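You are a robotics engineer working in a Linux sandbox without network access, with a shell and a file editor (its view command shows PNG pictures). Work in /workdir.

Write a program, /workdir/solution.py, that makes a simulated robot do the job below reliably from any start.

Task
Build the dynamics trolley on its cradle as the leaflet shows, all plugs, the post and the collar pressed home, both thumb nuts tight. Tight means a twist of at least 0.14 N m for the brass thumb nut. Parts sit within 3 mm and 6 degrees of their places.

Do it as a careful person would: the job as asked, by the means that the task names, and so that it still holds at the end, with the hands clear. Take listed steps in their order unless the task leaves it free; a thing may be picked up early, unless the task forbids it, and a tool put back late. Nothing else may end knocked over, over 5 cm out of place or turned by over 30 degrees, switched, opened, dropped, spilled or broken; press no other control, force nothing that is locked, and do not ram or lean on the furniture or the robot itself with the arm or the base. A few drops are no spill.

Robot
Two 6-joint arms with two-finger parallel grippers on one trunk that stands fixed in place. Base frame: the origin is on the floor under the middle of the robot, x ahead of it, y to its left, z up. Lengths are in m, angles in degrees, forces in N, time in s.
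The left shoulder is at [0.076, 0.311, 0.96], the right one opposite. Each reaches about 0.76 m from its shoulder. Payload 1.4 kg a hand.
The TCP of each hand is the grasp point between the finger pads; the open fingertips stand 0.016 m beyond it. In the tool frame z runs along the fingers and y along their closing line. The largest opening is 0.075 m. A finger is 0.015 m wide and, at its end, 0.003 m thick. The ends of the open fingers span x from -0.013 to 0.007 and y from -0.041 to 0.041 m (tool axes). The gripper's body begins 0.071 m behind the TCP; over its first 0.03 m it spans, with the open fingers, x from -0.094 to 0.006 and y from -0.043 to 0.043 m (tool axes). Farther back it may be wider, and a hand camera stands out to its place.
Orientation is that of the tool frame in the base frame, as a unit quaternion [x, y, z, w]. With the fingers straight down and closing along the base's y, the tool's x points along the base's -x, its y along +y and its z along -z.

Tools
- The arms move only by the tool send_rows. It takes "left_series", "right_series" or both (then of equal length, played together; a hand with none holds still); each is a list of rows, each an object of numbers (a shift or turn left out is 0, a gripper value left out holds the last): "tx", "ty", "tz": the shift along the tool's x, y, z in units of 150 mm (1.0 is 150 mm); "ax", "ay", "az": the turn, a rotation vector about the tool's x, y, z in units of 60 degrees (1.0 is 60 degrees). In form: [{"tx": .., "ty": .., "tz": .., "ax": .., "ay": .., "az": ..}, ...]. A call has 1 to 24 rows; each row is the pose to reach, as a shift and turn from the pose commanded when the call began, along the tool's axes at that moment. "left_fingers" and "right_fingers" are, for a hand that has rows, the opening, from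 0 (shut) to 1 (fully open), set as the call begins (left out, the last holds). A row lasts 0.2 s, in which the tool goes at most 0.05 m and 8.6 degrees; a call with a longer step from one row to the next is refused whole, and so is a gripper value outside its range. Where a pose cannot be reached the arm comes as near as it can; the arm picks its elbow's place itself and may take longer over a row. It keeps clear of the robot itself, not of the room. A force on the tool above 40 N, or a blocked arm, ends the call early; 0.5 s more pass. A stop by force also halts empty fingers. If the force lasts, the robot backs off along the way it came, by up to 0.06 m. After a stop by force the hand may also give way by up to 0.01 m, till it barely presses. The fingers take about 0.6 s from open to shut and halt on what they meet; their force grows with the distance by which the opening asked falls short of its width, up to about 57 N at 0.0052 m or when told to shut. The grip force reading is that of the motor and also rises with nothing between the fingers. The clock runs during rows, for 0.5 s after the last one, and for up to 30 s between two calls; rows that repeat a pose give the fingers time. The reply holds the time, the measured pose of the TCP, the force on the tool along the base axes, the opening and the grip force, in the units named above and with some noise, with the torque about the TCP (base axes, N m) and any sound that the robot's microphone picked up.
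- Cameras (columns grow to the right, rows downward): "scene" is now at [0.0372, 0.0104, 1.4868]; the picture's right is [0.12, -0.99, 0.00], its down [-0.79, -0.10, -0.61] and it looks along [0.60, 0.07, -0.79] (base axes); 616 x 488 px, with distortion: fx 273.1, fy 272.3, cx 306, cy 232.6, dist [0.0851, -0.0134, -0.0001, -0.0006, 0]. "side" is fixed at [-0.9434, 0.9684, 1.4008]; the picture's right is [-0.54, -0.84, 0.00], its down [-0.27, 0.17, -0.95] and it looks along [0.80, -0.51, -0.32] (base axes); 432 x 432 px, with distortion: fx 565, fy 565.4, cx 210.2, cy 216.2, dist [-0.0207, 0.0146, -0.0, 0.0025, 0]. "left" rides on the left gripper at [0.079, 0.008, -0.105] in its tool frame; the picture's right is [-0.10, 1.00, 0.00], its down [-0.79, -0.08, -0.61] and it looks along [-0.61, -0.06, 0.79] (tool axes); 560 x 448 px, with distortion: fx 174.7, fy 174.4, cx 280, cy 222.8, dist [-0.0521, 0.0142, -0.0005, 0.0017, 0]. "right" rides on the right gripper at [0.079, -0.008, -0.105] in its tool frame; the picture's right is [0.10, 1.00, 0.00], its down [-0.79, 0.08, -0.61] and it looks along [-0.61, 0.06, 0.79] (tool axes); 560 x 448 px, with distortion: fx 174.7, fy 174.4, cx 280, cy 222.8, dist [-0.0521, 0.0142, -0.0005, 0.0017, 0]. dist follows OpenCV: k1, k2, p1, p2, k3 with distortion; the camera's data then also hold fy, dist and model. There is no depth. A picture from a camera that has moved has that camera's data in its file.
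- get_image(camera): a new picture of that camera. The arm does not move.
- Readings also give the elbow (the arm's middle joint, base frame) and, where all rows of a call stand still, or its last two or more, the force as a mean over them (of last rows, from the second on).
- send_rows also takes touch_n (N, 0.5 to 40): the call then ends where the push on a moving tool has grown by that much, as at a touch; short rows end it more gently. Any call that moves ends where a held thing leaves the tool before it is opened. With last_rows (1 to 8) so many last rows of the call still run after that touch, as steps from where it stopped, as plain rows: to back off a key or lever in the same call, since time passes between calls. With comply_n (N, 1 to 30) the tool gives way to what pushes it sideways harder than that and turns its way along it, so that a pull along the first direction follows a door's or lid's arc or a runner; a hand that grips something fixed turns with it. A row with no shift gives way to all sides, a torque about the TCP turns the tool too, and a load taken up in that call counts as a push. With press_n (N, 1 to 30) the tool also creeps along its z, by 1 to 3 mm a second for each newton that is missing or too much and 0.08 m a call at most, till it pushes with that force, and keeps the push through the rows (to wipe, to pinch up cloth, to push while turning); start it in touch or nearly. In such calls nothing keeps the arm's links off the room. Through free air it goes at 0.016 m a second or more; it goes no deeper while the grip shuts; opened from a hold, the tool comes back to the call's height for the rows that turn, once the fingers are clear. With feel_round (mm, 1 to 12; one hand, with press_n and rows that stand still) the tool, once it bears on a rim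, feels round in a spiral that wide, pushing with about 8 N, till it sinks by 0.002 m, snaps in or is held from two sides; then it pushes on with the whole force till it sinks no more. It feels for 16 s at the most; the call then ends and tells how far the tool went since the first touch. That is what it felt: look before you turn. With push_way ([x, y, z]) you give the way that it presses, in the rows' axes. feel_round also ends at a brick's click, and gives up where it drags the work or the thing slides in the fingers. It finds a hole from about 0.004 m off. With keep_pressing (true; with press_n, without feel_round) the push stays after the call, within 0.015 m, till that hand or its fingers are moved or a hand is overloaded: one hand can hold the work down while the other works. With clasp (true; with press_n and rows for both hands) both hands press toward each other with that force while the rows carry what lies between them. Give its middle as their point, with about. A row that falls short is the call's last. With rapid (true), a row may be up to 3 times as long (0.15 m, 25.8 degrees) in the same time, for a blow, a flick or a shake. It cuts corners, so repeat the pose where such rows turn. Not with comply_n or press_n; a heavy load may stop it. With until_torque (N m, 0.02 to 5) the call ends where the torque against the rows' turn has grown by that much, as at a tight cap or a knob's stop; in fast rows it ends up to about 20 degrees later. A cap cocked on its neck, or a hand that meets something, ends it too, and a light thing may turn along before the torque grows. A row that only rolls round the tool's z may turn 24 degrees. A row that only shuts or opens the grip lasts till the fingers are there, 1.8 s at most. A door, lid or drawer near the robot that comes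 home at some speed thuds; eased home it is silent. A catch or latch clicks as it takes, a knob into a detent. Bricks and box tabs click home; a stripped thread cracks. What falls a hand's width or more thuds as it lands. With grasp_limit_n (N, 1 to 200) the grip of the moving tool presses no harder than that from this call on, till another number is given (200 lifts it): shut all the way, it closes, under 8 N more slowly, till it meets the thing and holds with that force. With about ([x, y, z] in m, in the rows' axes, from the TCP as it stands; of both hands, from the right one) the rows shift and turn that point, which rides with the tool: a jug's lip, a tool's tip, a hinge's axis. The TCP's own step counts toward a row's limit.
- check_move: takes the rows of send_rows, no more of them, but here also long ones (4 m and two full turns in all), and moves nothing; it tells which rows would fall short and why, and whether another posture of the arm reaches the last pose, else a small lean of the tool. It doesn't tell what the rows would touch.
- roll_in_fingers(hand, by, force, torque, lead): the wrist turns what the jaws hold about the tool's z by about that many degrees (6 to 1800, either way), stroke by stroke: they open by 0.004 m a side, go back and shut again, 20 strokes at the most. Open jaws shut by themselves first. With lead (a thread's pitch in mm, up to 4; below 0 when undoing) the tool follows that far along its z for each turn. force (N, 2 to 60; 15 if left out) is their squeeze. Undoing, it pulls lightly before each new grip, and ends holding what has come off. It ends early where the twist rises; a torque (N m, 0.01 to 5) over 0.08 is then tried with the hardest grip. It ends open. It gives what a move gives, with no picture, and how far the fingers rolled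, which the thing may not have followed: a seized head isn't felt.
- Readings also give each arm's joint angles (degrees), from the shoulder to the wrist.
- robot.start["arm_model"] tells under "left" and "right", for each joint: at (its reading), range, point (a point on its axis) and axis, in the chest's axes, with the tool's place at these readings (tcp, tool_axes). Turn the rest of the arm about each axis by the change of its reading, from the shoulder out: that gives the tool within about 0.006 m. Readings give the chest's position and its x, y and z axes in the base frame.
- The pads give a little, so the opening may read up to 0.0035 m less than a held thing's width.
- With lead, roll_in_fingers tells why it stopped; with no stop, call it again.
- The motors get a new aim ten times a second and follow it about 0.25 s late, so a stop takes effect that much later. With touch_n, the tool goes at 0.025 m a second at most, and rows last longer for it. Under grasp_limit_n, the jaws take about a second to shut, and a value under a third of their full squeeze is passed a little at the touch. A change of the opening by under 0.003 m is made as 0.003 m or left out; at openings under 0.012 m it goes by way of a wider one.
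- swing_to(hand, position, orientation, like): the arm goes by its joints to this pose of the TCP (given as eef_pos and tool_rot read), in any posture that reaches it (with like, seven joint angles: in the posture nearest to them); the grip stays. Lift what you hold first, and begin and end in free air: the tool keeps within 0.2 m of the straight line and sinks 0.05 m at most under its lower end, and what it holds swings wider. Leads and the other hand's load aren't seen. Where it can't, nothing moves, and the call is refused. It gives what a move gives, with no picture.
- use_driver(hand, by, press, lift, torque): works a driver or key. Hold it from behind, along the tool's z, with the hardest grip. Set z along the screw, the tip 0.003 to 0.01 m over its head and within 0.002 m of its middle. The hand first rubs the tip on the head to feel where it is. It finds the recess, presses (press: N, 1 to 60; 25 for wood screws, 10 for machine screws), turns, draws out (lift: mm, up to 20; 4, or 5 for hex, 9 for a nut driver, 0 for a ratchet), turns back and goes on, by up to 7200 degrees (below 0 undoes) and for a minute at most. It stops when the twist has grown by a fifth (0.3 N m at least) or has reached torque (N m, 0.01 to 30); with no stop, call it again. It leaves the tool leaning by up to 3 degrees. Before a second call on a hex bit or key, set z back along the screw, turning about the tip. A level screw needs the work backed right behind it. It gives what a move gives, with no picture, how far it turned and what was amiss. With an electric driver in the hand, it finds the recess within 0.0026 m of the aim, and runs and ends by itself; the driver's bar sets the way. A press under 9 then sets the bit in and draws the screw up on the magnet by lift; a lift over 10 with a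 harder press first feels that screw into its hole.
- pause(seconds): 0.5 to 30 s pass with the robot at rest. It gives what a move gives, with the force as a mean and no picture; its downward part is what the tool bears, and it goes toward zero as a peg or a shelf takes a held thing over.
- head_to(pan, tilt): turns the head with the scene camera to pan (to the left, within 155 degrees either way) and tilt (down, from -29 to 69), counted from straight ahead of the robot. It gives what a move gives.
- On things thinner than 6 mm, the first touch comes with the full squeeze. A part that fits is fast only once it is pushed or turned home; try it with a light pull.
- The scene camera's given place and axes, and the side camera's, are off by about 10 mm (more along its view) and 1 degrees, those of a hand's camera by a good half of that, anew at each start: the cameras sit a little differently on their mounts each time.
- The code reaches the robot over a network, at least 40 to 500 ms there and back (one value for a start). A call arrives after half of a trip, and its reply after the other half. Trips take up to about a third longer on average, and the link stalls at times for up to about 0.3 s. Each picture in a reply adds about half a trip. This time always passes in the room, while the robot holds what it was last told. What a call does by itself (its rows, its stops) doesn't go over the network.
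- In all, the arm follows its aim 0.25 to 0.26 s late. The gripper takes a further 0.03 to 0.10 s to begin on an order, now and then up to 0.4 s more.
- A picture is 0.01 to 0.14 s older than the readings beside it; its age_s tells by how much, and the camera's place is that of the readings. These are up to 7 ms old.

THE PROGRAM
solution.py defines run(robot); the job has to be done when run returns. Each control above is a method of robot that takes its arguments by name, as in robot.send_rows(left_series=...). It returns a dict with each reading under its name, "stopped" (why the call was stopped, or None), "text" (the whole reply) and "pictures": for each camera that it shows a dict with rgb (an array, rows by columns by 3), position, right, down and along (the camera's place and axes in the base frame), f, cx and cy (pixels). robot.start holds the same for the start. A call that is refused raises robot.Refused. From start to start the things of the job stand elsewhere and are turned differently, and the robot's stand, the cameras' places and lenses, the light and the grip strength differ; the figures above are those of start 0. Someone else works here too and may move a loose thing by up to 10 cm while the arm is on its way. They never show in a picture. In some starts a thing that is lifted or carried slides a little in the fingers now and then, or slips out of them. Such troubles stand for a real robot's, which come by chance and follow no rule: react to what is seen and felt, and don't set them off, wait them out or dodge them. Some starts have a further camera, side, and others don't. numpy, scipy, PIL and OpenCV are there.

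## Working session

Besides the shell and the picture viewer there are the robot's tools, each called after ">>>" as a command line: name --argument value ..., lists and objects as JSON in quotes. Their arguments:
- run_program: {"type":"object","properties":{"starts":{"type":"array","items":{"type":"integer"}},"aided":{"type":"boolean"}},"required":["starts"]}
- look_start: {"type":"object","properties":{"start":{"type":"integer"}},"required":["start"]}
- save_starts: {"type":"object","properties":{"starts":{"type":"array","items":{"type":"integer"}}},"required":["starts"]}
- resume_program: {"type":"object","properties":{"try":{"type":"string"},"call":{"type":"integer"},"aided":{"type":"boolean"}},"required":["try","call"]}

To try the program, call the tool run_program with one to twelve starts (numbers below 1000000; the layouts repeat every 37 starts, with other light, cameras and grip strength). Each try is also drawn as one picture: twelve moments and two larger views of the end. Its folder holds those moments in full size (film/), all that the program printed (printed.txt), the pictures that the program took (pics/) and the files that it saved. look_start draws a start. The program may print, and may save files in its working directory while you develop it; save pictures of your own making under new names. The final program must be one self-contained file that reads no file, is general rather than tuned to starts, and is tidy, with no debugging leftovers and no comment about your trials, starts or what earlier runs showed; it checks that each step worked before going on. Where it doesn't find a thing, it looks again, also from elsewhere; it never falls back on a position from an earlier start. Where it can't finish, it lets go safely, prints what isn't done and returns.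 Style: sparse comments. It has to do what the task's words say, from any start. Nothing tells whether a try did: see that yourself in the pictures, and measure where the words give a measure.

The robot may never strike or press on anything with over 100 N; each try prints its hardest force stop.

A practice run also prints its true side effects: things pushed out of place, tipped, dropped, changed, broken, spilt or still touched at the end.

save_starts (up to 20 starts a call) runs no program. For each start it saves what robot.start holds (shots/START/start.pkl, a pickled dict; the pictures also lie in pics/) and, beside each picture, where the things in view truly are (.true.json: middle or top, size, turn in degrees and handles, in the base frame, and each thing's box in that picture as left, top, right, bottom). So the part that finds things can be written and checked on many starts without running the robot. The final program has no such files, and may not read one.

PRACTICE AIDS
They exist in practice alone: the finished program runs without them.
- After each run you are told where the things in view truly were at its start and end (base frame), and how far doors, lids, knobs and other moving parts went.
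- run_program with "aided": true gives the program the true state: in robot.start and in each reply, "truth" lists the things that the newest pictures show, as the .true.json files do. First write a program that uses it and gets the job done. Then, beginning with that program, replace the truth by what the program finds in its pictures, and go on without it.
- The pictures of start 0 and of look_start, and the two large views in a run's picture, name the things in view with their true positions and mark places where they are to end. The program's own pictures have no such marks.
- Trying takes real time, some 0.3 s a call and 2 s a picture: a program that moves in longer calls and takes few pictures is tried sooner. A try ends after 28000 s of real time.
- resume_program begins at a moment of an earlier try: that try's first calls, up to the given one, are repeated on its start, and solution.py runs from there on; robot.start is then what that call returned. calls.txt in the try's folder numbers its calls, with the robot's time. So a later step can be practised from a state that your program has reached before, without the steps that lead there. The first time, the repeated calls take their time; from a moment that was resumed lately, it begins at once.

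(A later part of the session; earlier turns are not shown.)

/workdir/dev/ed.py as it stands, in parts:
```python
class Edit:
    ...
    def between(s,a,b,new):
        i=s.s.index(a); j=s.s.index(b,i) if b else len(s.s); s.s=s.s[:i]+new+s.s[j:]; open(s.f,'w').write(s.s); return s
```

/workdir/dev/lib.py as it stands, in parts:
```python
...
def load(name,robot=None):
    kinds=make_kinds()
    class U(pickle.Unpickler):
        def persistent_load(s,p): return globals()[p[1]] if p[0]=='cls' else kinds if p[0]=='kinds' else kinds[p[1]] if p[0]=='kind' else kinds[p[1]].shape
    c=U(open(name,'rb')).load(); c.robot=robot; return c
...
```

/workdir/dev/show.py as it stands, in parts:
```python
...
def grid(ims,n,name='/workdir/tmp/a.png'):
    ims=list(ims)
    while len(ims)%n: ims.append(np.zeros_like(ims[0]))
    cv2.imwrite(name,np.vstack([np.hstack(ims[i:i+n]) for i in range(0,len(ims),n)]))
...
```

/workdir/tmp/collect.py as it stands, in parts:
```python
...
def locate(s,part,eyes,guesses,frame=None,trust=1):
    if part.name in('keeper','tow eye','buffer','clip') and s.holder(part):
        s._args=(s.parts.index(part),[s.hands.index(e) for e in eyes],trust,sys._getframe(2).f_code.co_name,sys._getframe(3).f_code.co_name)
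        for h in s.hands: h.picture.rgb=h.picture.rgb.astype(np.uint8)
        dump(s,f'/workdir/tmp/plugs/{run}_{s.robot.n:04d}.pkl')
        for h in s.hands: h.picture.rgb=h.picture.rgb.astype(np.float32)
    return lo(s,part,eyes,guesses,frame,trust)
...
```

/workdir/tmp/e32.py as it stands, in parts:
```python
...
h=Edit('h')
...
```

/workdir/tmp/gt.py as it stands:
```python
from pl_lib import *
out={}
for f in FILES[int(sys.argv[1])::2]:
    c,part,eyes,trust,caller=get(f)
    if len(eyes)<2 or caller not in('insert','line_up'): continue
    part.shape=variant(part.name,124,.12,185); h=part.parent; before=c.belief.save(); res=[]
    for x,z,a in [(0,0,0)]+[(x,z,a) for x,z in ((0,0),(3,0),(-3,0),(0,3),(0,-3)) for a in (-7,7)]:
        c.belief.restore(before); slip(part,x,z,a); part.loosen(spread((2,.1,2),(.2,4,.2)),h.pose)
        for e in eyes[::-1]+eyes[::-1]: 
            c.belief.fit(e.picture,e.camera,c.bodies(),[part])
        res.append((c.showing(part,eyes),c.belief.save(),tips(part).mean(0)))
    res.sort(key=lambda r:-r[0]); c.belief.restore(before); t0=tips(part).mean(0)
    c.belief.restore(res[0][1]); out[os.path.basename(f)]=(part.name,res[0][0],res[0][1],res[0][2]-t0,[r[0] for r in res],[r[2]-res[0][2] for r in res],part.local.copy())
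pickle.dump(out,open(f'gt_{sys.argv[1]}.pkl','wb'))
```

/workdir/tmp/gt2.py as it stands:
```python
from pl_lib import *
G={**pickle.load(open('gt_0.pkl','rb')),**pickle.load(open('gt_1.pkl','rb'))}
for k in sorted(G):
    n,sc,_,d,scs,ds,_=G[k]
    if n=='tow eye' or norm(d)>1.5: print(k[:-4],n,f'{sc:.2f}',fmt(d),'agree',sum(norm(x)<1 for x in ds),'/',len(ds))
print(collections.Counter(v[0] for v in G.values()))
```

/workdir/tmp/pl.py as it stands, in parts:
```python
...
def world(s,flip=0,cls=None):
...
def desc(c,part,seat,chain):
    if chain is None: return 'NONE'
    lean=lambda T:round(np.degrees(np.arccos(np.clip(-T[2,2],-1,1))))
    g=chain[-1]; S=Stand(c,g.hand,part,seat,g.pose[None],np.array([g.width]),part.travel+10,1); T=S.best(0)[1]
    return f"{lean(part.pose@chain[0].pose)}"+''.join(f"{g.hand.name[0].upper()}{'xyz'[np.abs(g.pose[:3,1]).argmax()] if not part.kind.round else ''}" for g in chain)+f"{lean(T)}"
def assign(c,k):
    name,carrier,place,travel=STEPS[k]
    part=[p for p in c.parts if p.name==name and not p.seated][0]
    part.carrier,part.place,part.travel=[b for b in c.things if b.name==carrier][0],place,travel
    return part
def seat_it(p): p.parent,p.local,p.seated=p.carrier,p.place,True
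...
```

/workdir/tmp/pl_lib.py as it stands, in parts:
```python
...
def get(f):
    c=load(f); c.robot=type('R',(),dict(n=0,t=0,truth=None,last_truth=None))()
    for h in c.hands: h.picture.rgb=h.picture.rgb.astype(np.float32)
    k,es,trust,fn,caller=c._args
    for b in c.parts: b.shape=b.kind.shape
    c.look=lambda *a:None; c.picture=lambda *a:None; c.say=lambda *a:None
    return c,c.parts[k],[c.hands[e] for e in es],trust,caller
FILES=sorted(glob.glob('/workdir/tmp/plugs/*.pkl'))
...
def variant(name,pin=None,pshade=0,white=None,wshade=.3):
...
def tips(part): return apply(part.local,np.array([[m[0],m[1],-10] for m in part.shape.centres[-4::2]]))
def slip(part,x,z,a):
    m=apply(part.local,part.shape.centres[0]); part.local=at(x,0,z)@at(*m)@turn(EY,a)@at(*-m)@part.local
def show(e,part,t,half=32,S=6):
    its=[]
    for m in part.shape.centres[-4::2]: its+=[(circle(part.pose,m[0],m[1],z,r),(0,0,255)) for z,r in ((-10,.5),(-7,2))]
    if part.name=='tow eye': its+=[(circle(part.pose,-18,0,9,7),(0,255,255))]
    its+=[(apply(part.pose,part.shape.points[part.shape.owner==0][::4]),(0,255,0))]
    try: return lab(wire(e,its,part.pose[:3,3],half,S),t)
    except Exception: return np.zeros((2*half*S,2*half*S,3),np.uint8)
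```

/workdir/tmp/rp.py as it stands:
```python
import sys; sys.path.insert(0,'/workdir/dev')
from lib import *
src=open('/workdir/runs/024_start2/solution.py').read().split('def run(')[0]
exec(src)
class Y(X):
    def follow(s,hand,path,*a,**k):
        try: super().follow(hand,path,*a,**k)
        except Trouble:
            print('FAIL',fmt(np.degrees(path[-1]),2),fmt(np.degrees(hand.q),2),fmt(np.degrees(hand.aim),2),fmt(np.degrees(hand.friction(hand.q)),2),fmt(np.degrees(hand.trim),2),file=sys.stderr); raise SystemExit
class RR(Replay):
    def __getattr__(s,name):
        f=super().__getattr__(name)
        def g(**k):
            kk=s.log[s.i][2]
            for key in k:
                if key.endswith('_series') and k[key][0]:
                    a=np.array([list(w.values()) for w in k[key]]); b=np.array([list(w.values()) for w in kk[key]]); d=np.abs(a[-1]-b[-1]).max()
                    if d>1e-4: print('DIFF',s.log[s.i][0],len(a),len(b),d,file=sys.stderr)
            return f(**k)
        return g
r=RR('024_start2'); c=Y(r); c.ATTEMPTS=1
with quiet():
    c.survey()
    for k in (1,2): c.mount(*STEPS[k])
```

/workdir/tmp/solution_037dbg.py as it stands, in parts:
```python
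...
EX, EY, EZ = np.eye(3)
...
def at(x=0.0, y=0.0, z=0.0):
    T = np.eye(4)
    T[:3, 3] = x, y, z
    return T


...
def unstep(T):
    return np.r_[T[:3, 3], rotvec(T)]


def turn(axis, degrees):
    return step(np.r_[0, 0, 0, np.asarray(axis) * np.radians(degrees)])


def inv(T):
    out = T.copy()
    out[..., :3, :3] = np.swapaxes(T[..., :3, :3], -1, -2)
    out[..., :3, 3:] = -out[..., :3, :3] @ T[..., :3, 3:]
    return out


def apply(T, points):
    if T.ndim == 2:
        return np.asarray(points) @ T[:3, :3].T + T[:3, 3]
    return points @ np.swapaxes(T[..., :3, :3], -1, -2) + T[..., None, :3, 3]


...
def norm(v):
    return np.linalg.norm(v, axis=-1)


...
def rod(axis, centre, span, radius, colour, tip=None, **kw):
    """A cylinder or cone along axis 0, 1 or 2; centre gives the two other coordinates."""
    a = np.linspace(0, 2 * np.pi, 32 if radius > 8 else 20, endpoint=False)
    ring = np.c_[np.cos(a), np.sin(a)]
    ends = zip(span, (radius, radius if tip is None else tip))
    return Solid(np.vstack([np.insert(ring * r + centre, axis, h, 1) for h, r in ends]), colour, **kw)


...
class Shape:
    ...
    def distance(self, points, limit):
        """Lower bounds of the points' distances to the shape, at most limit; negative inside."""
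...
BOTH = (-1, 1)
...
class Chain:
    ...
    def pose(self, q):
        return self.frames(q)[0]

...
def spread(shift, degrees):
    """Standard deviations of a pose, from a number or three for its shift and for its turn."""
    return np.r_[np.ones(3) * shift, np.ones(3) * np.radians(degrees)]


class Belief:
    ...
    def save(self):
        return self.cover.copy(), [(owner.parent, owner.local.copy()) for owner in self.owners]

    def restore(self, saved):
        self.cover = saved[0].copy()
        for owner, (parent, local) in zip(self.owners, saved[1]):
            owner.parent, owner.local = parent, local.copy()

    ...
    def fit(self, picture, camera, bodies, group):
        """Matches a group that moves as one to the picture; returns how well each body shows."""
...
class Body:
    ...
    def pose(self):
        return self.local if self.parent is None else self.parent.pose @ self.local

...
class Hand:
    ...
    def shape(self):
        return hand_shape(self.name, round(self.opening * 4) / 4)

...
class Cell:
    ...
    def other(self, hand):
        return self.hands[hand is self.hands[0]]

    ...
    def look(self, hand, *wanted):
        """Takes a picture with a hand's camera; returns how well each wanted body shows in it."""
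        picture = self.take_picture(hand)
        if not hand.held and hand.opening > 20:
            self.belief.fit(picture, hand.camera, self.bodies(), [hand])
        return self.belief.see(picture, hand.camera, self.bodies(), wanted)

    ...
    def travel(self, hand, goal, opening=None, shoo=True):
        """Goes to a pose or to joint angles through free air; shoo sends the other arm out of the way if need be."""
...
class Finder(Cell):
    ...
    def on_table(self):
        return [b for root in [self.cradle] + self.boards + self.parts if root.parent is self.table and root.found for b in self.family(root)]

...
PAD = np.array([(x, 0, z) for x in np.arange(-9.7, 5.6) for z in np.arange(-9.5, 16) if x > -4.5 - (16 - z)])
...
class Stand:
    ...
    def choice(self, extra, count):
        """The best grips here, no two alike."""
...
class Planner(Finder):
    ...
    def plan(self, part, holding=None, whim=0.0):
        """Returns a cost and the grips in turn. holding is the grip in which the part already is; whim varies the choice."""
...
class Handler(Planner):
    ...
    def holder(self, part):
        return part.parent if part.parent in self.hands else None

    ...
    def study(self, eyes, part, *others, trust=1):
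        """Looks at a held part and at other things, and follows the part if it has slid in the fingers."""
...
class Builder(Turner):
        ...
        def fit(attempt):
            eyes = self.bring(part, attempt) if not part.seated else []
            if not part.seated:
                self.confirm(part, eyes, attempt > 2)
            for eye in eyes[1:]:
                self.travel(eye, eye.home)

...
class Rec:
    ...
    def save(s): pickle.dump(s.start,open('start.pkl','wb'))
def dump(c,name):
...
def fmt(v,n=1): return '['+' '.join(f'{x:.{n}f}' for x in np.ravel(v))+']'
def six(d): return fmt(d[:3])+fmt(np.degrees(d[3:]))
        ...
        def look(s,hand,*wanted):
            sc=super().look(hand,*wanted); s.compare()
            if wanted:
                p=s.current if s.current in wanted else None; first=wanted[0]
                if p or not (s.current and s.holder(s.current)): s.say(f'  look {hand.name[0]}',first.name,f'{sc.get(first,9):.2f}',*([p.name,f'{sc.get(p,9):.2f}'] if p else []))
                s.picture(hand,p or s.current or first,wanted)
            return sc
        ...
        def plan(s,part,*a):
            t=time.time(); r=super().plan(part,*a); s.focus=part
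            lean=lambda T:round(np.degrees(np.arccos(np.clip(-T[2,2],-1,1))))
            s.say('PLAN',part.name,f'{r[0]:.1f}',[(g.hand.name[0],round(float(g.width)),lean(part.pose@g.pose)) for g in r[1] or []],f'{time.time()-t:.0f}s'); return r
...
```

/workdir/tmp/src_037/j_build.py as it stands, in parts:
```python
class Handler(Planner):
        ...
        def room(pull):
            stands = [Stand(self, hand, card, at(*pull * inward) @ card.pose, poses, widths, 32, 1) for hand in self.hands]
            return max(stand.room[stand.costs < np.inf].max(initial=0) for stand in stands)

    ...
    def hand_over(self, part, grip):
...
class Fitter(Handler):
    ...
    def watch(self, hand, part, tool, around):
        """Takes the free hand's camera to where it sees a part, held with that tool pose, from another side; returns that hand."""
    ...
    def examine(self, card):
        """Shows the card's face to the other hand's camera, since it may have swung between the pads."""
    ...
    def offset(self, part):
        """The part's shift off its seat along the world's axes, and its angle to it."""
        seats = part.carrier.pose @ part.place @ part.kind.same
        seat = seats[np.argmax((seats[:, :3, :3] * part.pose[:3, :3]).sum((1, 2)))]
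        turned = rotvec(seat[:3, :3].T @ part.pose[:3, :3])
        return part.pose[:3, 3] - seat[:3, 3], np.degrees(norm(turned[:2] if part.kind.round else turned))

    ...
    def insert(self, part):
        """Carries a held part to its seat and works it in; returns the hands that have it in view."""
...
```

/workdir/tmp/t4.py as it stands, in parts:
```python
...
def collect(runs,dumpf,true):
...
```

```bash
cd /workdir/tmp && sed -i 's/res\[0\]\[0\],res\[0\]\[1\],res\[0\]\[2\]-t0/res[0][0],[o.local.copy() for o in c.belief.owners],res[0][2]-t0/; s/^    c,part,eyes,trust,caller=get(f)/    import gc; gc.collect(); c,part,eyes,trust,caller=get(f)/' gt.py && export OMP_NUM_THREADS=1 OPENBLAS_NUM_THREADS=1; time (python3 gt.py 0 & python3 gt.py 1; wait); python3 gt2.py
```

```text
036_start148_0371 tow eye 0.64 [-5.4 -0.5 -0.9] agree 6 / 11
036_start148_0374 tow eye 0.72 [-7.2 0.0 -1.5] agree 11 / 11
036_start148_0453 tow eye 0.69 [-5.3 0.5 -1.7] agree 11 / 11
036_start149_0372 tow eye 0.46 [-0.1 -0.2 0.4] agree 9 / 11
036_start149_0375 tow eye 0.47 [-0.2 0.3 0.1] agree 8 / 11
036_start149_0452 buffer 0.54 [-1.5 0.7 0.2] agree 11 / 11
036_start151_0338 keeper 0.53 [-1.6 -0.3 -1.2] agree 5 / 11
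036_start151_0341 keeper 0.57 [-2.6 -0.5 1.4] agree 11 / 11
036_start151_0472 tow eye 0.64 [-3.6 -0.1 -0.7] agree 11 / 11
036_start151_0475 tow eye 0.67 [-0.6 0.2 0.3] agree 11 / 11
036_start151_0552 tow eye 0.64 [-6.3 -0.6 0.7] agree 8 / 11
036_start151_0555 tow eye 0.61 [-8.2 -0.0 3.4] agree 6 / 11
036_start153_0179 keeper 0.62 [0.5 0.5 -1.8] agree 11 / 11
036_start153_0438 tow eye 0.53 [1.2 1.8 -3.0] agree 6 / 11
036_start153_0441 tow eye 0.44 [0.5 0.2 -0.3] agree 6 / 11
036_start153_0529 tow eye 0.43 [0.0 0.2 0.0] agree 3 / 11
036_start153_0634 tow eye 0.43 [8.9 -0.3 5.5] agree 1 / 11
036_start153_0776 tow eye 0.48 [-0.2 0.2 -0.3] agree 11 / 11
036_start153_0779 tow eye 0.48 [-0.2 0.2 -0.4] agree 10 / 11
036_start153_0882 tow eye 0.47 [0.5 0.4 -0.5] agree 6 / 11
036_start153_0971 tow eye 0.42 [-1.3 0.1 1.3] agree 6 / 11
036_start153_1107 tow eye 0.53 [1.6 0.0 -1.2] agree 8 / 11
036_start153_1110 tow eye 0.55 [0.2 0.0 -0.4] agree 11 / 11
036_start153_1195 buffer 0.57 [0.4 -1.3 -2.2] agree 11 / 11
036_start153_1198 buffer 0.51 [-1.6 -0.1 -0.1] agree 11 / 11
036_start155_0208 keeper 0.67 [-0.0 -0.0 -1.9] agree 5 / 11
036_start155_0309 keeper 0.63 [4.2 0.9 -3.4] agree 7 / 11
036_start155_0312 keeper 0.56 [-3.0 -0.1 1.8] agree 10 / 11
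036_start155_0384 keeper 0.57 [-2.7 -0.2 1.3] agree 11 / 11
036_start155_0528 tow eye 0.51 [-0.4 -0.0 -0.6] agree 10 / 11
036_start155_0531 tow eye 0.51 [-3.7 0.2 2.5] agree 3 / 11
036_start156_0238 keeper 0.61 [-0.0 0.2 -1.8] agree 11 / 11
036_start156_0316 tow eye 0.52 [-0.4 -0.5 -0.4] agree 11 / 11
036_start156_0319 tow eye 0.50 [-0.0 -0.1 0.6] agree 10 / 11
036_start156_0371 buffer 0.48 [-2.2 0.0 0.7] agree 10 / 11
036_start159_0332 tow eye 0.51 [0.4 -0.3 -1.4] agree 11 / 11
036_start159_0335 tow eye 0.54 [-0.0 0.0 0.2] agree 11 / 11
036_start159_0384 buffer 0.57 [-1.1 -0.5 2.1] agree 11 / 11
036_start159_1157 clip 0.62 [-0.7 -0.1 1.7] agree 11 / 11
036_start164_0333 tow eye 0.52 [-1.4 -0.2 -4.4] agree 4 / 11
036_start164_0336 tow eye 0.47 [-0.3 0.1 1.2] agree 11 / 11
036_start164_0417 buffer 0.63 [-1.4 0.0 1.1] agree 11 / 11
037_start189_0249 tow eye 0.57 [0.7 -0.5 -0.4] agree 5 / 11
037_start189_0252 tow eye 0.54 [-0.2 -0.4 -0.2] agree 10 / 11
037_start195_0275 keeper 0.54 [0.5 0.9 -2.2] agree 11 / 11
037_start195_0427 tow eye 0.47 [-0.6 0.5 0.7] agree 2 / 11
037_start195_0430 tow eye 0.48 [0.2 0.2 -1.0] agree 7 / 11
037_start195_0530 tow eye 0.48 [0.1 0.2 -0.9] agree 2 / 11
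037_start197_0231 keeper 0.40 [-2.6 -0.0 3.6] agree 2 / 11
037_start197_0310 tow eye 0.70 [-3.1 -0.4 -0.6] agree 11 / 11
037_start197_0313 tow eye 0.69 [-3.1 0.1 -0.9] agree 11 / 11
037_start197_1042 clip 0.63 [1.0 -0.2 3.5] agree 11 / 11
037_start202_0155 keeper 0.55 [-1.1 1.0 2.4] agree 11 / 11
037_start202_0206 keeper 0.58 [0.6 1.5 0.3] agree 4 / 11
037_start202_0275 tow eye 0.69 [-3.6 0.1 -0.9] agree 7 / 11
037_start202_0278 tow eye 0.65 [0.0 0.1 -0.4] agree 11 / 11
037_start202_1548 clip 0.51 [1.1 0.1 -1.3] agree 11 / 11
037_start203_0237 keeper 0.54 [-1.3 0.9 1.5] agree 11 / 11
037_start203_0325 tow eye 0.53 [-1.0 0.0 1.2] agree 8 / 11
037_start203_0328 tow eye 0.49 [-0.9 0.0 0.5] agree 4 / 11
037_start205_0297 keeper 0.58 [1.9 0.1 -2.8] agree 11 / 11
037_start205_0398 keeper 0.59 [1.1 1.4 -2.6] agree 11 / 11
037_start205_0521 tow eye 0.67 [-2.4 0.1 -1.3] agree 11 / 11
037_start205_0524 tow eye 0.64 [0.1 -0.1 -0.3] agree 11 / 11
037_start205_0583 buffer 0.69 [0.9 -0.2 -1.3] agree 11 / 11
037_start208_0171 keeper 0.67 [-2.6 -0.8 2.0] agree 11 / 11
037_start208_0298 keeper 0.55 [-1.6 0.5 1.0] agree 10 / 11
037_start208_0363 tow eye 0.55 [-1.1 -0.6 0.7] agree 10 / 11
037_start208_0366 tow eye 0.48 [-0.3 0.1 0.6] agree 11 / 11
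037_start208_0448 tow eye 0.48 [-0.8 0.4 0.8] agree 11 / 11
037_start208_0529 tow eye 0.53 [-0.9 0.2 1.1] agree 11 / 11
037_start208_0732 tow eye 0.56 [-4.2 -0.1 -0.6] agree 6 / 11
037_start208_0735 tow eye 0.63 [-5.2 0.9 -0.7] agree 7 / 11
037_start208_0833 tow eye 0.63 [-3.0 0.4 -2.1] agree 3 / 11
037_start208_0929 tow eye 0.56 [-1.7 -0.1 -0.5] agree 2 / 11
037_start208_1017 tow eye 0.61 [3.8 0.5 1.1] agree 5 / 11
037_start208_1020 tow eye 0.60 [4.6 0.7 0.7] agree 11 / 11
037_start208_1105 tow eye 0.56 [2.5 0.3 1.5] agree 11 / 11
037_start208_1205 tow eye 0.54 [6.0 0.5 0.8] agree 2 / 11
037_start208_1313 tow eye 0.61 [2.9 0.4 0.1] agree 4 / 11
037_start208_1316 tow eye 0.59 [-1.1 -0.0 -0.5] agree 6 / 11
037_start208_1417 tow eye 0.54 [0.2 0.1 -1.8] agree 1 / 11
037_start208_1494 tow eye 0.53 [-2.6 0.1 -3.5] agree 1 / 11
037_start208_1637 tow eye 0.55 [-0.1 0.1 -1.2] agree 11 / 11
037_start208_1640 tow eye 0.51 [0.7 -0.4 0.4] agree 8 / 11
037_start208_1691 buffer 0.49 [-2.9 0.1 1.1] agree 10 / 11
037_start208_1694 buffer 0.48 [-1.6 0.1 0.7] agree 11 / 11
037_start211_0170 keeper 0.74 [1.0 0.7 -1.2] agree 11 / 11
037_start211_0216 keeper 0.72 [-1.3 0.5 1.0] agree 11 / 11
037_start211_0268 tow eye 0.55 [-0.5 -0.4 0.7] agree 6 / 11
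037_start211_0271 tow eye 0.57 [-1.0 -0.1 0.9] agree 9 / 11
037_start211_0318 buffer 0.53 [-3.3 0.2 1.8] agree 4 / 11
037_start216_0154 keeper 0.62 [0.6 1.3 -0.5] agree 11 / 11
037_start216_0199 keeper 0.66 [0.3 0.5 -1.5] agree 11 / 11
037_start216_0312 tow eye 0.51 [-3.1 -0.7 1.5] agree 11 / 11
037_start216_0315 tow eye 0.46 [-1.0 0.1 0.4] agree 11 / 11
037_start219_0342 keeper 0.61 [0.9 0.2 -2.7] agree 11 / 11
037_start219_0414 tow eye 0.70 [-3.2 -0.3 -2.0] agree 11 / 11
037_start219_0417 tow eye 0.68 [-4.3 0.6 -0.5] agree 11 / 11
037_start219_0510 tow eye 0.69 [-3.7 0.3 -1.8] agree 11 / 11
037_start219_1282 clip 0.42 [-2.9 -0.6 2.7] agree 1 / 11
037_start220_0186 keeper 0.61 [2.0 0.4 -1.9] agree 11 / 11
037_start220_0335 tow eye 0.60 [0.0 -0.0 -0.1] agree 11 / 11
037_start220_0338 tow eye 0.47 [0.0 -0.0 0.1] agree 11 / 11
037_start220_0389 buffer 0.52 [-1.5 0.2 0.6] agree 4 / 11
Counter({'keeper': 80, 'tow eye': 67, 'buffer': 38, 'clip': 37})
real	3m51.701s
user	7m17.135s
sys	0m10.027s
```

```bash
cd /workdir/tmp; cat > gt3.py <<'EOF'
from pl_lib import *
G={**pickle.load(open('gt_0.pkl','rb')),**pickle.load(open('gt_1.pkl','rb'))}
rows=[[],[],[],[]]
for k in sys.argv[1:]:
    f=[x for x in FILES if k in x][0]; c,part,eyes,trust,caller=get(f)
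    c.study(eyes,part,trust=trust)
    for i,e in enumerate(eyes): rows[2*i].append(show(e,part,k+' old',28,5))
    for o,l in zip(c.belief.owners,G[os.path.basename(f)][2]): o.local=l
    for i,e in enumerate(eyes): rows[2*i+1].append(show(e,part,k+' new',28,5))
grid(sum(rows,[]),len(rows[0]))
EOF
OMP_NUM_THREADS=1 python3 gt3.py 148_0374 151_0555 197_0313 202_0275 219_0417 208_1020 && echo drawn
```

```text
drawn
```

View /workdir/tmp/a.png

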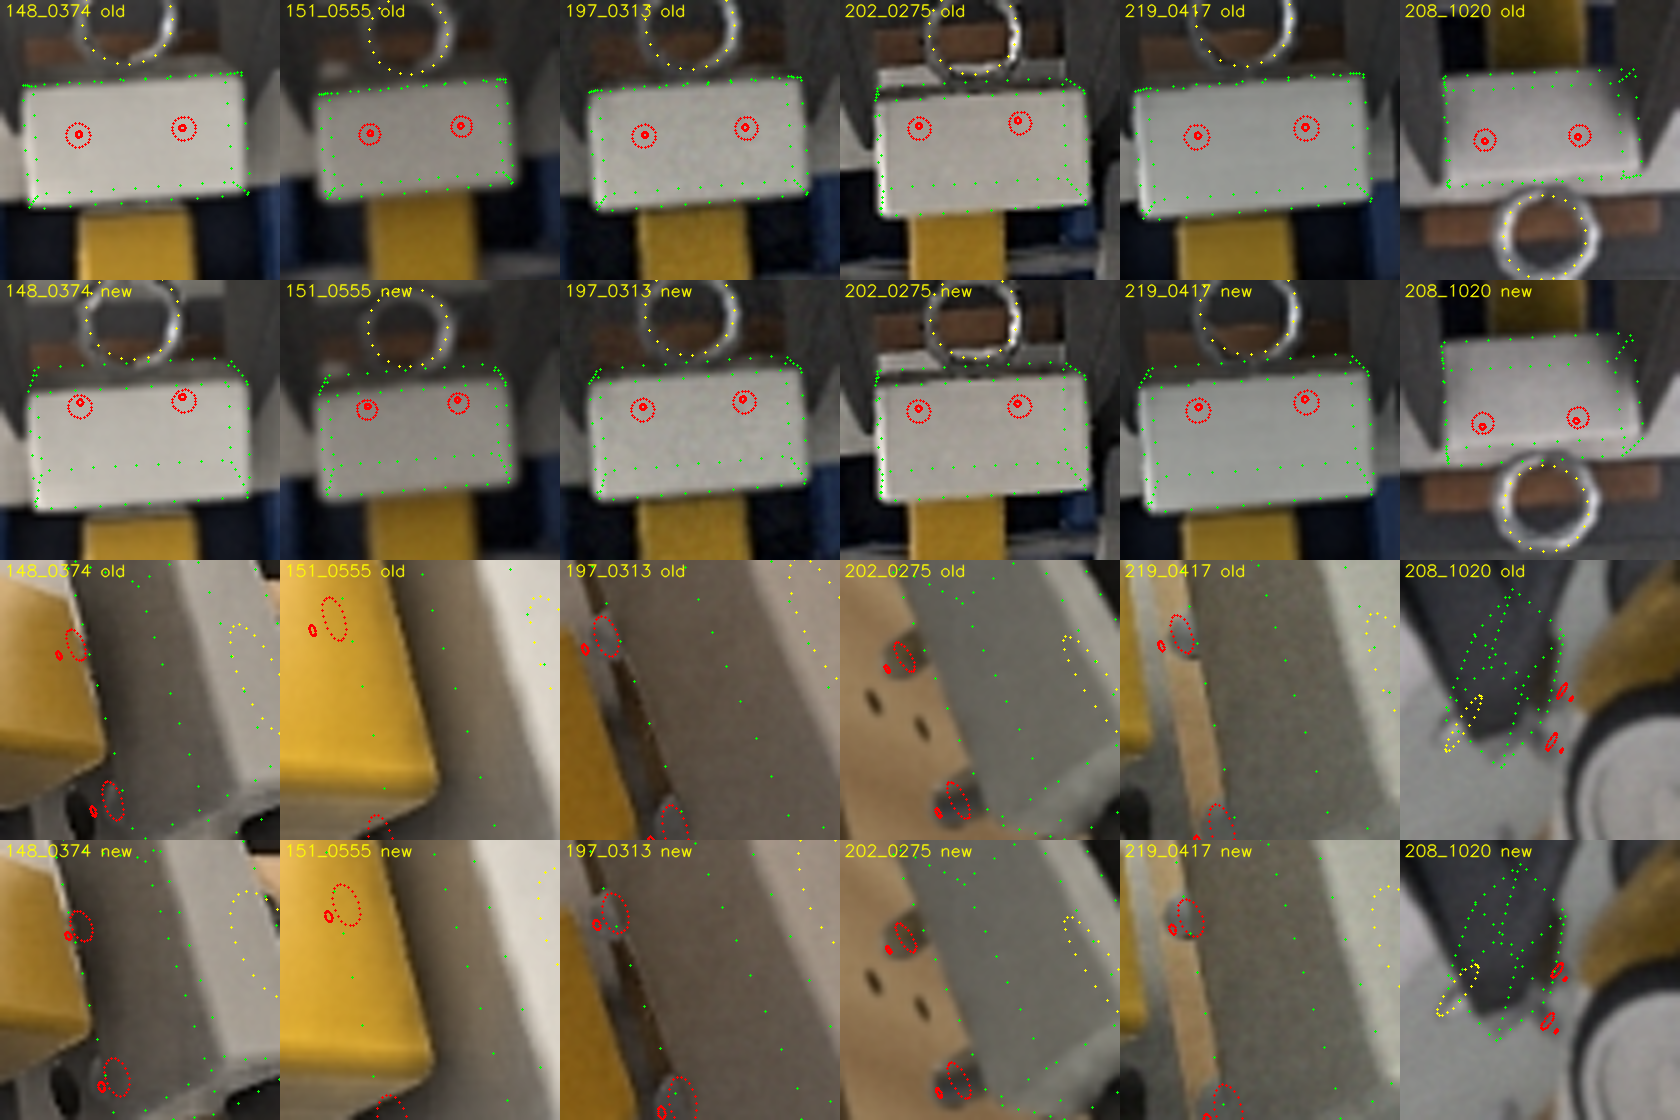

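```bash
cd /workdir/tmp && cat > ev.py <<'EOF'
from pl_lib import *
import gc
G={**pickle.load(open('gt_0.pkl','rb')),**pickle.load(open('gt_1.pkl','rb'))}
V=dict(old=(),p0=(124,0),p12=(124,.12),p12w=(124,.12,185))
out=[]
keys=[k for k in sorted(G) if sum(norm(x)<1 for x in G[k][5])>=8]
for k in keys[int(sys.argv[1])::2]:
    gc.collect(); c,part,eyes,trust,caller=get('plugs/'+k)
    if caller!='insert' and part.name!='tow eye': continue
    rnd=np.random.default_rng(len(out)); before=c.belief.save(); gt=G[k][6]
    part.local=gt; t=tips(part); own=c.belief.save(); row={}
    slips=[(0,0,0)]+[(rnd.choice(BOTH)*rnd.uniform(2,5),rnd.normal(0,1.5),rnd.normal(0,4)) for _ in range(2)]
    for name,v in V.items():
        if name=='p12w' and part.name!='tow eye': continue
        part.shape=variant(part.name,*v); es=[]
        for s in slips:
            c.belief.restore(own); slip(part,*s); c.study(eyes,part,trust=1)
            es.append(norm(((tips(part)-t)@part.parent.pose[:3,:3].T).mean(0)[:2]))
        row[name]=es
    out.append((k,part.name,row))
pickle.dump(out,open(f'ev_{sys.argv[1]}.pkl','wb'))
EOF
cat > ev2.py <<'EOF'
import pickle,numpy as np
o=pickle.load(open('ev_0.pkl','rb'))+pickle.load(open('ev_1.pkl','rb'))
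for p in ('keeper','buffer','clip','tow eye'):
    r=[x for x in o if x[1]==p]
    for v in r[0][2]:
        e=np.array([x[2][v] for x in r]); print(p,len(r),v.ljust(5),'still',np.percentile(e[:,0],(50,90)).round(1),'slipped',np.percentile(e[:,1:],(50,75,90)).round(1),'>2mm',(e[:,1:]>2).mean().round(2))
EOF
export OMP_NUM_THREADS=1 OPENBLAS_NUM_THREADS=1; time (timeout 560 python3 ev.py 0 & timeout 560 python3 ev.py 1; wait); python3 ev2.py
```

```text
keeper 33 old   still [0.3 0.7] slipped [0.4 0.7 1. ] >2mm 0.02
keeper 33 p0    still [0.3 0.6] slipped [0.3 0.5 0.9] >2mm 0.03
keeper 33 p12   still [0.2 0.7] slipped [0.3 0.5 0.9] >2mm 0.03
buffer 17 old   still [0.5 1.3] slipped [0.6 1.2 2. ] >2mm 0.12
buffer 17 p0    still [0.4 1. ] slipped [0.4 1.1 1.5] >2mm 0.09
buffer 17 p12   still [0.3 1. ] slipped [0.5 0.8 1.1] >2mm 0.06
clip 18 old   still [0.3 0.7] slipped [0.2 0.5 0.8] >2mm 0.0
clip 18 p0    still [0.2 0.3] slipped [0.2 0.3 0.5] >2mm 0.0
clip 18 p12   still [0.1 0.4] slipped [0.2 0.2 0.3] >2mm 0.0
tow eye 40 old   still [0.2 0.6] slipped [0.5 1.2 2.3] >2mm 0.12
tow eye 40 p0    still [0.2 0.4] slipped [0.4 1.1 2.2] >2mm 0.12
tow eye 40 p12   still [0.2 0.8] slipped [0.5 1.2 2.2] >2mm 0.12
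tow eye 40 p12w  still [0.2 0.8] slipped [0.6 1.1 2. ] >2mm 0.1
real	6m19.765s
user	10m18.650s
sys	0m12.676s
```

```bash
cd /workdir/tmp && cat > d7.py <<'EOF'
from pl_lib import *
rows=[[],[]]
for n in range(4):
  for vi,v in enumerate(((),(124,.12),(124,.12,185))):
    c=load(f'/workdir/runs/038_start208/v{n}.pkl'); part=c.current; h=c.holder(part); o=c.other(h); eyes=[h,o]
    c.robot=type('R',(),dict(n=0,t=0,truth=None,last_truth=None))(); c.look=c.picture=c.say=lambda *a:None
    part.shape=variant(part.name,*v); l0=part.local.copy(); t0=tips(part); before=c.belief.save()
    c.study(eyes,part,trust=0); a=six(unstep(inv(l0)@part.local))+fmt((tips(part)-t0).mean(0))
    if vi==1: rows[0].append(show(o,part,f'v{n} study',36,5))
    fits=[]
    for swing in range(-20,21,10):
        c.belief.restore(before); m=apply(part.local,part.shape.centres[0])
        guess=at(*m)@turn(EY,swing)@at(*-m)@part.local, spread((3,.1,3),(.2,5,.2))
        fits.append((c.locate(part,eyes[::-1],[guess],h.pose)-0.001*abs(swing),c.belief.save()))
    c.belief.restore(max(fits,key=lambda f:f[0])[1])
    print(n,v,a,' scan',fmt([f[0] for f in fits],2),six(unstep(inv(l0)@part.local)),fmt((tips(part)-t0).mean(0)))
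    if vi==1: rows[1].append(show(o,part,f'v{n} scan',36,5))
grid(sum(rows,[]),4)
EOF
OMP_NUM_THREADS=1 python3 d7.py
```

```text
0 () [0.2 0.3 1.0][-0.8 -0.3 0.5][0.3 0.1 -1.0]  scan [0.48 0.52 0.60 0.59 0.40] [-2.1 0.5 0.6][-0.2 6.7 0.9] [3.2 0.5 0.9]
0 (124, 0.12) [-2.0 0.5 0.7][-0.4 6.2 0.8][3.0 0.5 0.8]  scan [0.49 0.50 0.51 0.59 0.59] [-2.3 0.5 0.5][-0.1 7.5 0.9] [3.4 0.5 1.2]
0 (124, 0.12, 185) [-1.9 0.4 0.7][-0.4 5.9 0.8][2.9 0.4 0.8]  scan [0.49 0.49 0.51 0.60 0.62] [-2.4 0.5 0.5][0.0 8.0 0.9] [3.6 0.5 1.3]
1 () [-1.5 0.2 0.0][-0.5 4.9 0.5][2.1 0.2 1.1]  scan [0.44 0.63 0.64 0.62 0.61] [-2.1 0.2 -0.2][-0.5 7.3 1.0] [2.9 0.2 1.7]
1 (124, 0.12) [-1.5 0.2 0.1][-0.6 4.9 0.5][2.1 0.2 1.0]  scan [0.40 0.62 0.63 0.61 0.60] [-2.1 0.2 -0.2][-0.8 7.1 0.9] [2.8 0.1 1.7]
1 (124, 0.12, 185) [-1.1 0.2 0.2][-0.5 3.7 0.2][1.7 0.1 0.7]  scan [0.41 0.61 0.62 0.62 0.61] [-2.0 0.2 -0.2][-0.6 6.9 0.9] [2.8 0.2 1.6]
2 () [0.2 0.3 1.1][-0.7 -0.2 0.4][0.3 0.1 -1.0]  scan [0.56 0.56 0.59 0.57 0.57] [5.1 0.6 4.4][0.4 -18.2 0.4] [-4.9 0.4 -8.3]
2 (124, 0.12) [-2.1 0.4 0.3][0.1 6.7 -0.1][3.0 0.5 1.2]  scan [0.41 0.57 0.60 0.59 0.56] [-2.3 0.4 -0.2][-0.2 8.6 0.7] [3.3 0.5 1.8]
2 (124, 0.12, 185) [-2.3 0.4 0.5][0.6 3.4 -0.2][2.8 0.6 0.9]  scan [0.41 0.60 0.59 0.59 0.56] [-2.2 0.5 -0.0][0.3 8.4 0.7] [3.3 0.7 1.7]
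3 () [-2.2 -0.0 1.1][-0.1 6.3 1.2][3.4 0.0 0.6]  scan [0.61 0.62 0.63 0.62 0.61] [-2.6 0.1 1.2][0.1 7.7 1.1] [4.1 0.2 0.7]
3 (124, 0.12) [-1.7 -0.1 0.5][-0.2 5.0 0.8][2.6 -0.1 0.8]  scan [0.59 0.64 0.64 0.63 0.62] [-2.3 0.1 1.2][0.4 7.0 0.9] [3.7 0.2 0.6]
3 (124, 0.12, 185) [-1.8 -0.1 0.6][-0.3 5.2 0.9][2.7 -0.1 0.8]  scan [0.60 0.64 0.62 0.63 0.63] [-2.4 0.1 1.2][0.4 7.2 0.9] [3.8 0.3 0.6]
```

View /workdir/tmp/a.png

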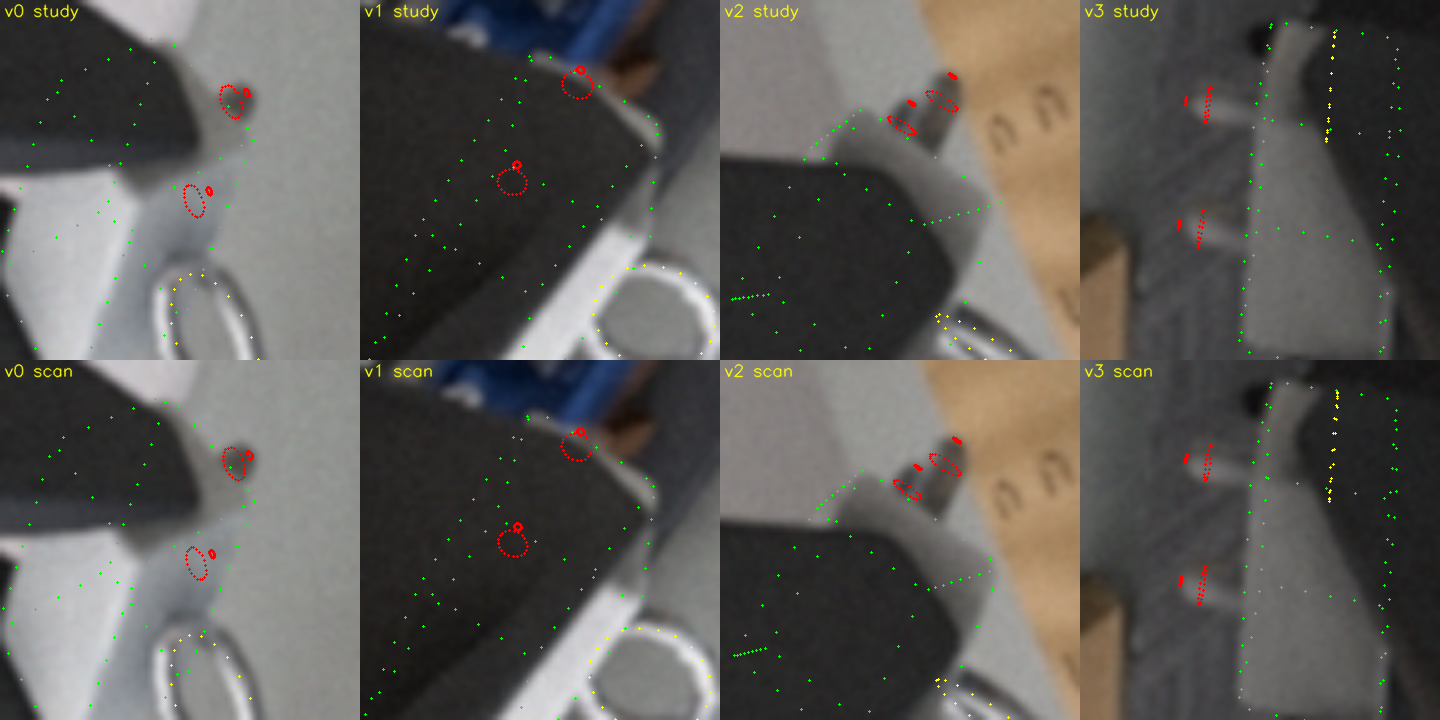

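```bash
cd /workdir && cat dev/ed.py && cat > tmp/e60.py <<'EOF'
import sys; sys.path.insert(0,'/workdir/dev')
from ed import *
b=Edit('b')
b("return [rod(2, p, span, 2, (215, 213, 215), tip) for p in places","return [rod(2, p, span, 2, (124, 123, 121), tip, shade=0.12) for p in places")
b("""    row: half the span of a plug's pins along x and y.
""","""    row: half the span of a plug's pins along x and y. spared: further room that the fingers keep out of.
""")
b("thin=False, row=np.inf):\n        self.shape = Shape(*solids)\n","thin=False, row=np.inf, spared=()):\n        self.shape, self.bulk = Shape(*solids), Shape(*solids, *spared)\n")
b("""ring] + plug, block, 1, True, 0.75, row=(0, 9)),""","""ring] + plug, block, 1, True, 0.75, row=(0, 9),
                        spared=[rod(2, (-18, 0), (7, 11), 8.8, None)]),""")
i=Edit('i')
i("key=lambda T: kind.shape.distance(","key=lambda T: kind.bulk.distance(")
i("len(pad) >= 17 and kind.shape.distance(","len(pad) >= 17 and kind.bulk.distance(")
j=Edit('j')
j.between("    def examine(self, card):","    def offset(self, part):",'''    def examine(self, part):
        """Shows a held part to the other hand's camera in free air, since it may have slid or swung between the pads."""
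        hand = self.holder(part)
        spot = at(max(self.cradle.pose[0, 3] - 150, 330), 40 * hand.side, 950)
        tools = np.array([spot @ turn(EY, 180 - pitch) for pitch in range(0, 61, 15)])
        tool = tools[hand.room(tools).argmax()]
        self.travel(hand, tool)
        eyes = [hand] + self.watch(hand, part, tool, [hand])
        for eye in eyes:
            self.look(eye, *self.on_table(), self.other(eye))
        before, fits = self.belief.save(), []
        for swing in range(-75, 76, 15) if part.kind.thin else (-10, 0, 10):
            self.belief.restore(before)
            guess = at(z=10) @ turn(EY, swing) @ at(z=-10) @ part.local, spread((3, 0.1, 3), (0.2, 7, 0.2))
            fits.append((self.locate(part, eyes, [guess], hand.pose) - 0.001 * abs(swing), self.belief.save()))
        self.belief.restore(max(fits, key=lambda fit: fit[0])[1])
        self.study(eyes, part)

''')
l=Edit('l')
l("""                self.hand_over(part, grip)
        eyes""","""                self.hand_over(part, grip)
            if attempt and part.kind.pressed and not part.kind.round:
                self.examine(part)
        eyes""")
EOF
python3 tmp/e60.py; grep -n "def examine" -A3 src/j_build.py; sed -n '/def examine/,/def offset/p' src/j_build.py | tail -8; cd tmp; cat > pl4.py <<'EOF'
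from pl import *
for s in map(int,sys.argv[1:]):
    c=world(s,0)
    for k in range(6):
        part=assign(c,k)
        if k==5:
            cost,chain=c.plan(part); pad=apply(chain[0].pose,PAD); d=part.shape.distance(pad+0,30); 
            w=chain[0].width/2; pad=apply(chain[0].pose,PAD+(0,w-.1,0)); n=(part.shape.distance(pad,1)<0.01).sum()
            print(s,desc(c,part,part.carrier.pose@part.place,chain),f'{cost:.1f} pad {n}',flush=True)
        seat_it(part)
EOF
export OMP_NUM_THREADS=1; (SRC=/workdir/tmp/src_037 python3 pl4.py $(seq 0 36) > p_old.txt & python3 pl4.py $(seq 0 36) > p_new.txt; wait); paste p_old.txt p_new.txt | column -t -s $'\t'
```

```text
class Edit:
    def __init__(s,f): s.f='/workdir/'+(f if '/' in f else [x for x in ('src/'+y for y in __import__('os').listdir('/workdir/src')) if x.startswith('src/'+f+'_')][0]); s.s=open(s.f).read()
    def __call__(s,a,b):
        assert a in s.s,a
        s.s=s.s.replace(a,b); open(s.f,'w').write(s.s); return s
    def between(s,a,b,new):
        i=s.s.index(a); j=s.s.index(b,i) if b else len(s.s); s.s=s.s[:i]+new+s.s[j:]; open(s.f,'w').write(s.s); return s
280:    def examine(self, part):
281-        """Shows a held part to the other hand's camera in free air, since it may have slid or swung between the pads."""
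282-        hand = self.holder(part)
283-        spot = at(max(self.cradle.pose[0, 3] - 150, 330), 40 * hand.side, 950)
        for swing in range(-75, 76, 15) if part.kind.thin else (-10, 0, 10):
            self.belief.restore(before)
            guess = at(z=10) @ turn(EY, swing) @ at(z=-10) @ part.local, spread((3, 0.1, 3), (0.2, 7, 0.2))
            fits.append((self.locate(part, eyes, [guess], hand.pose) - 0.001 * abs(swing), self.belief.save()))
        self.belief.restore(max(fits, key=lambda fit: fit[0])[1])
        self.study(eyes, part)

    def offset(self, part):bash: column: command not found
```

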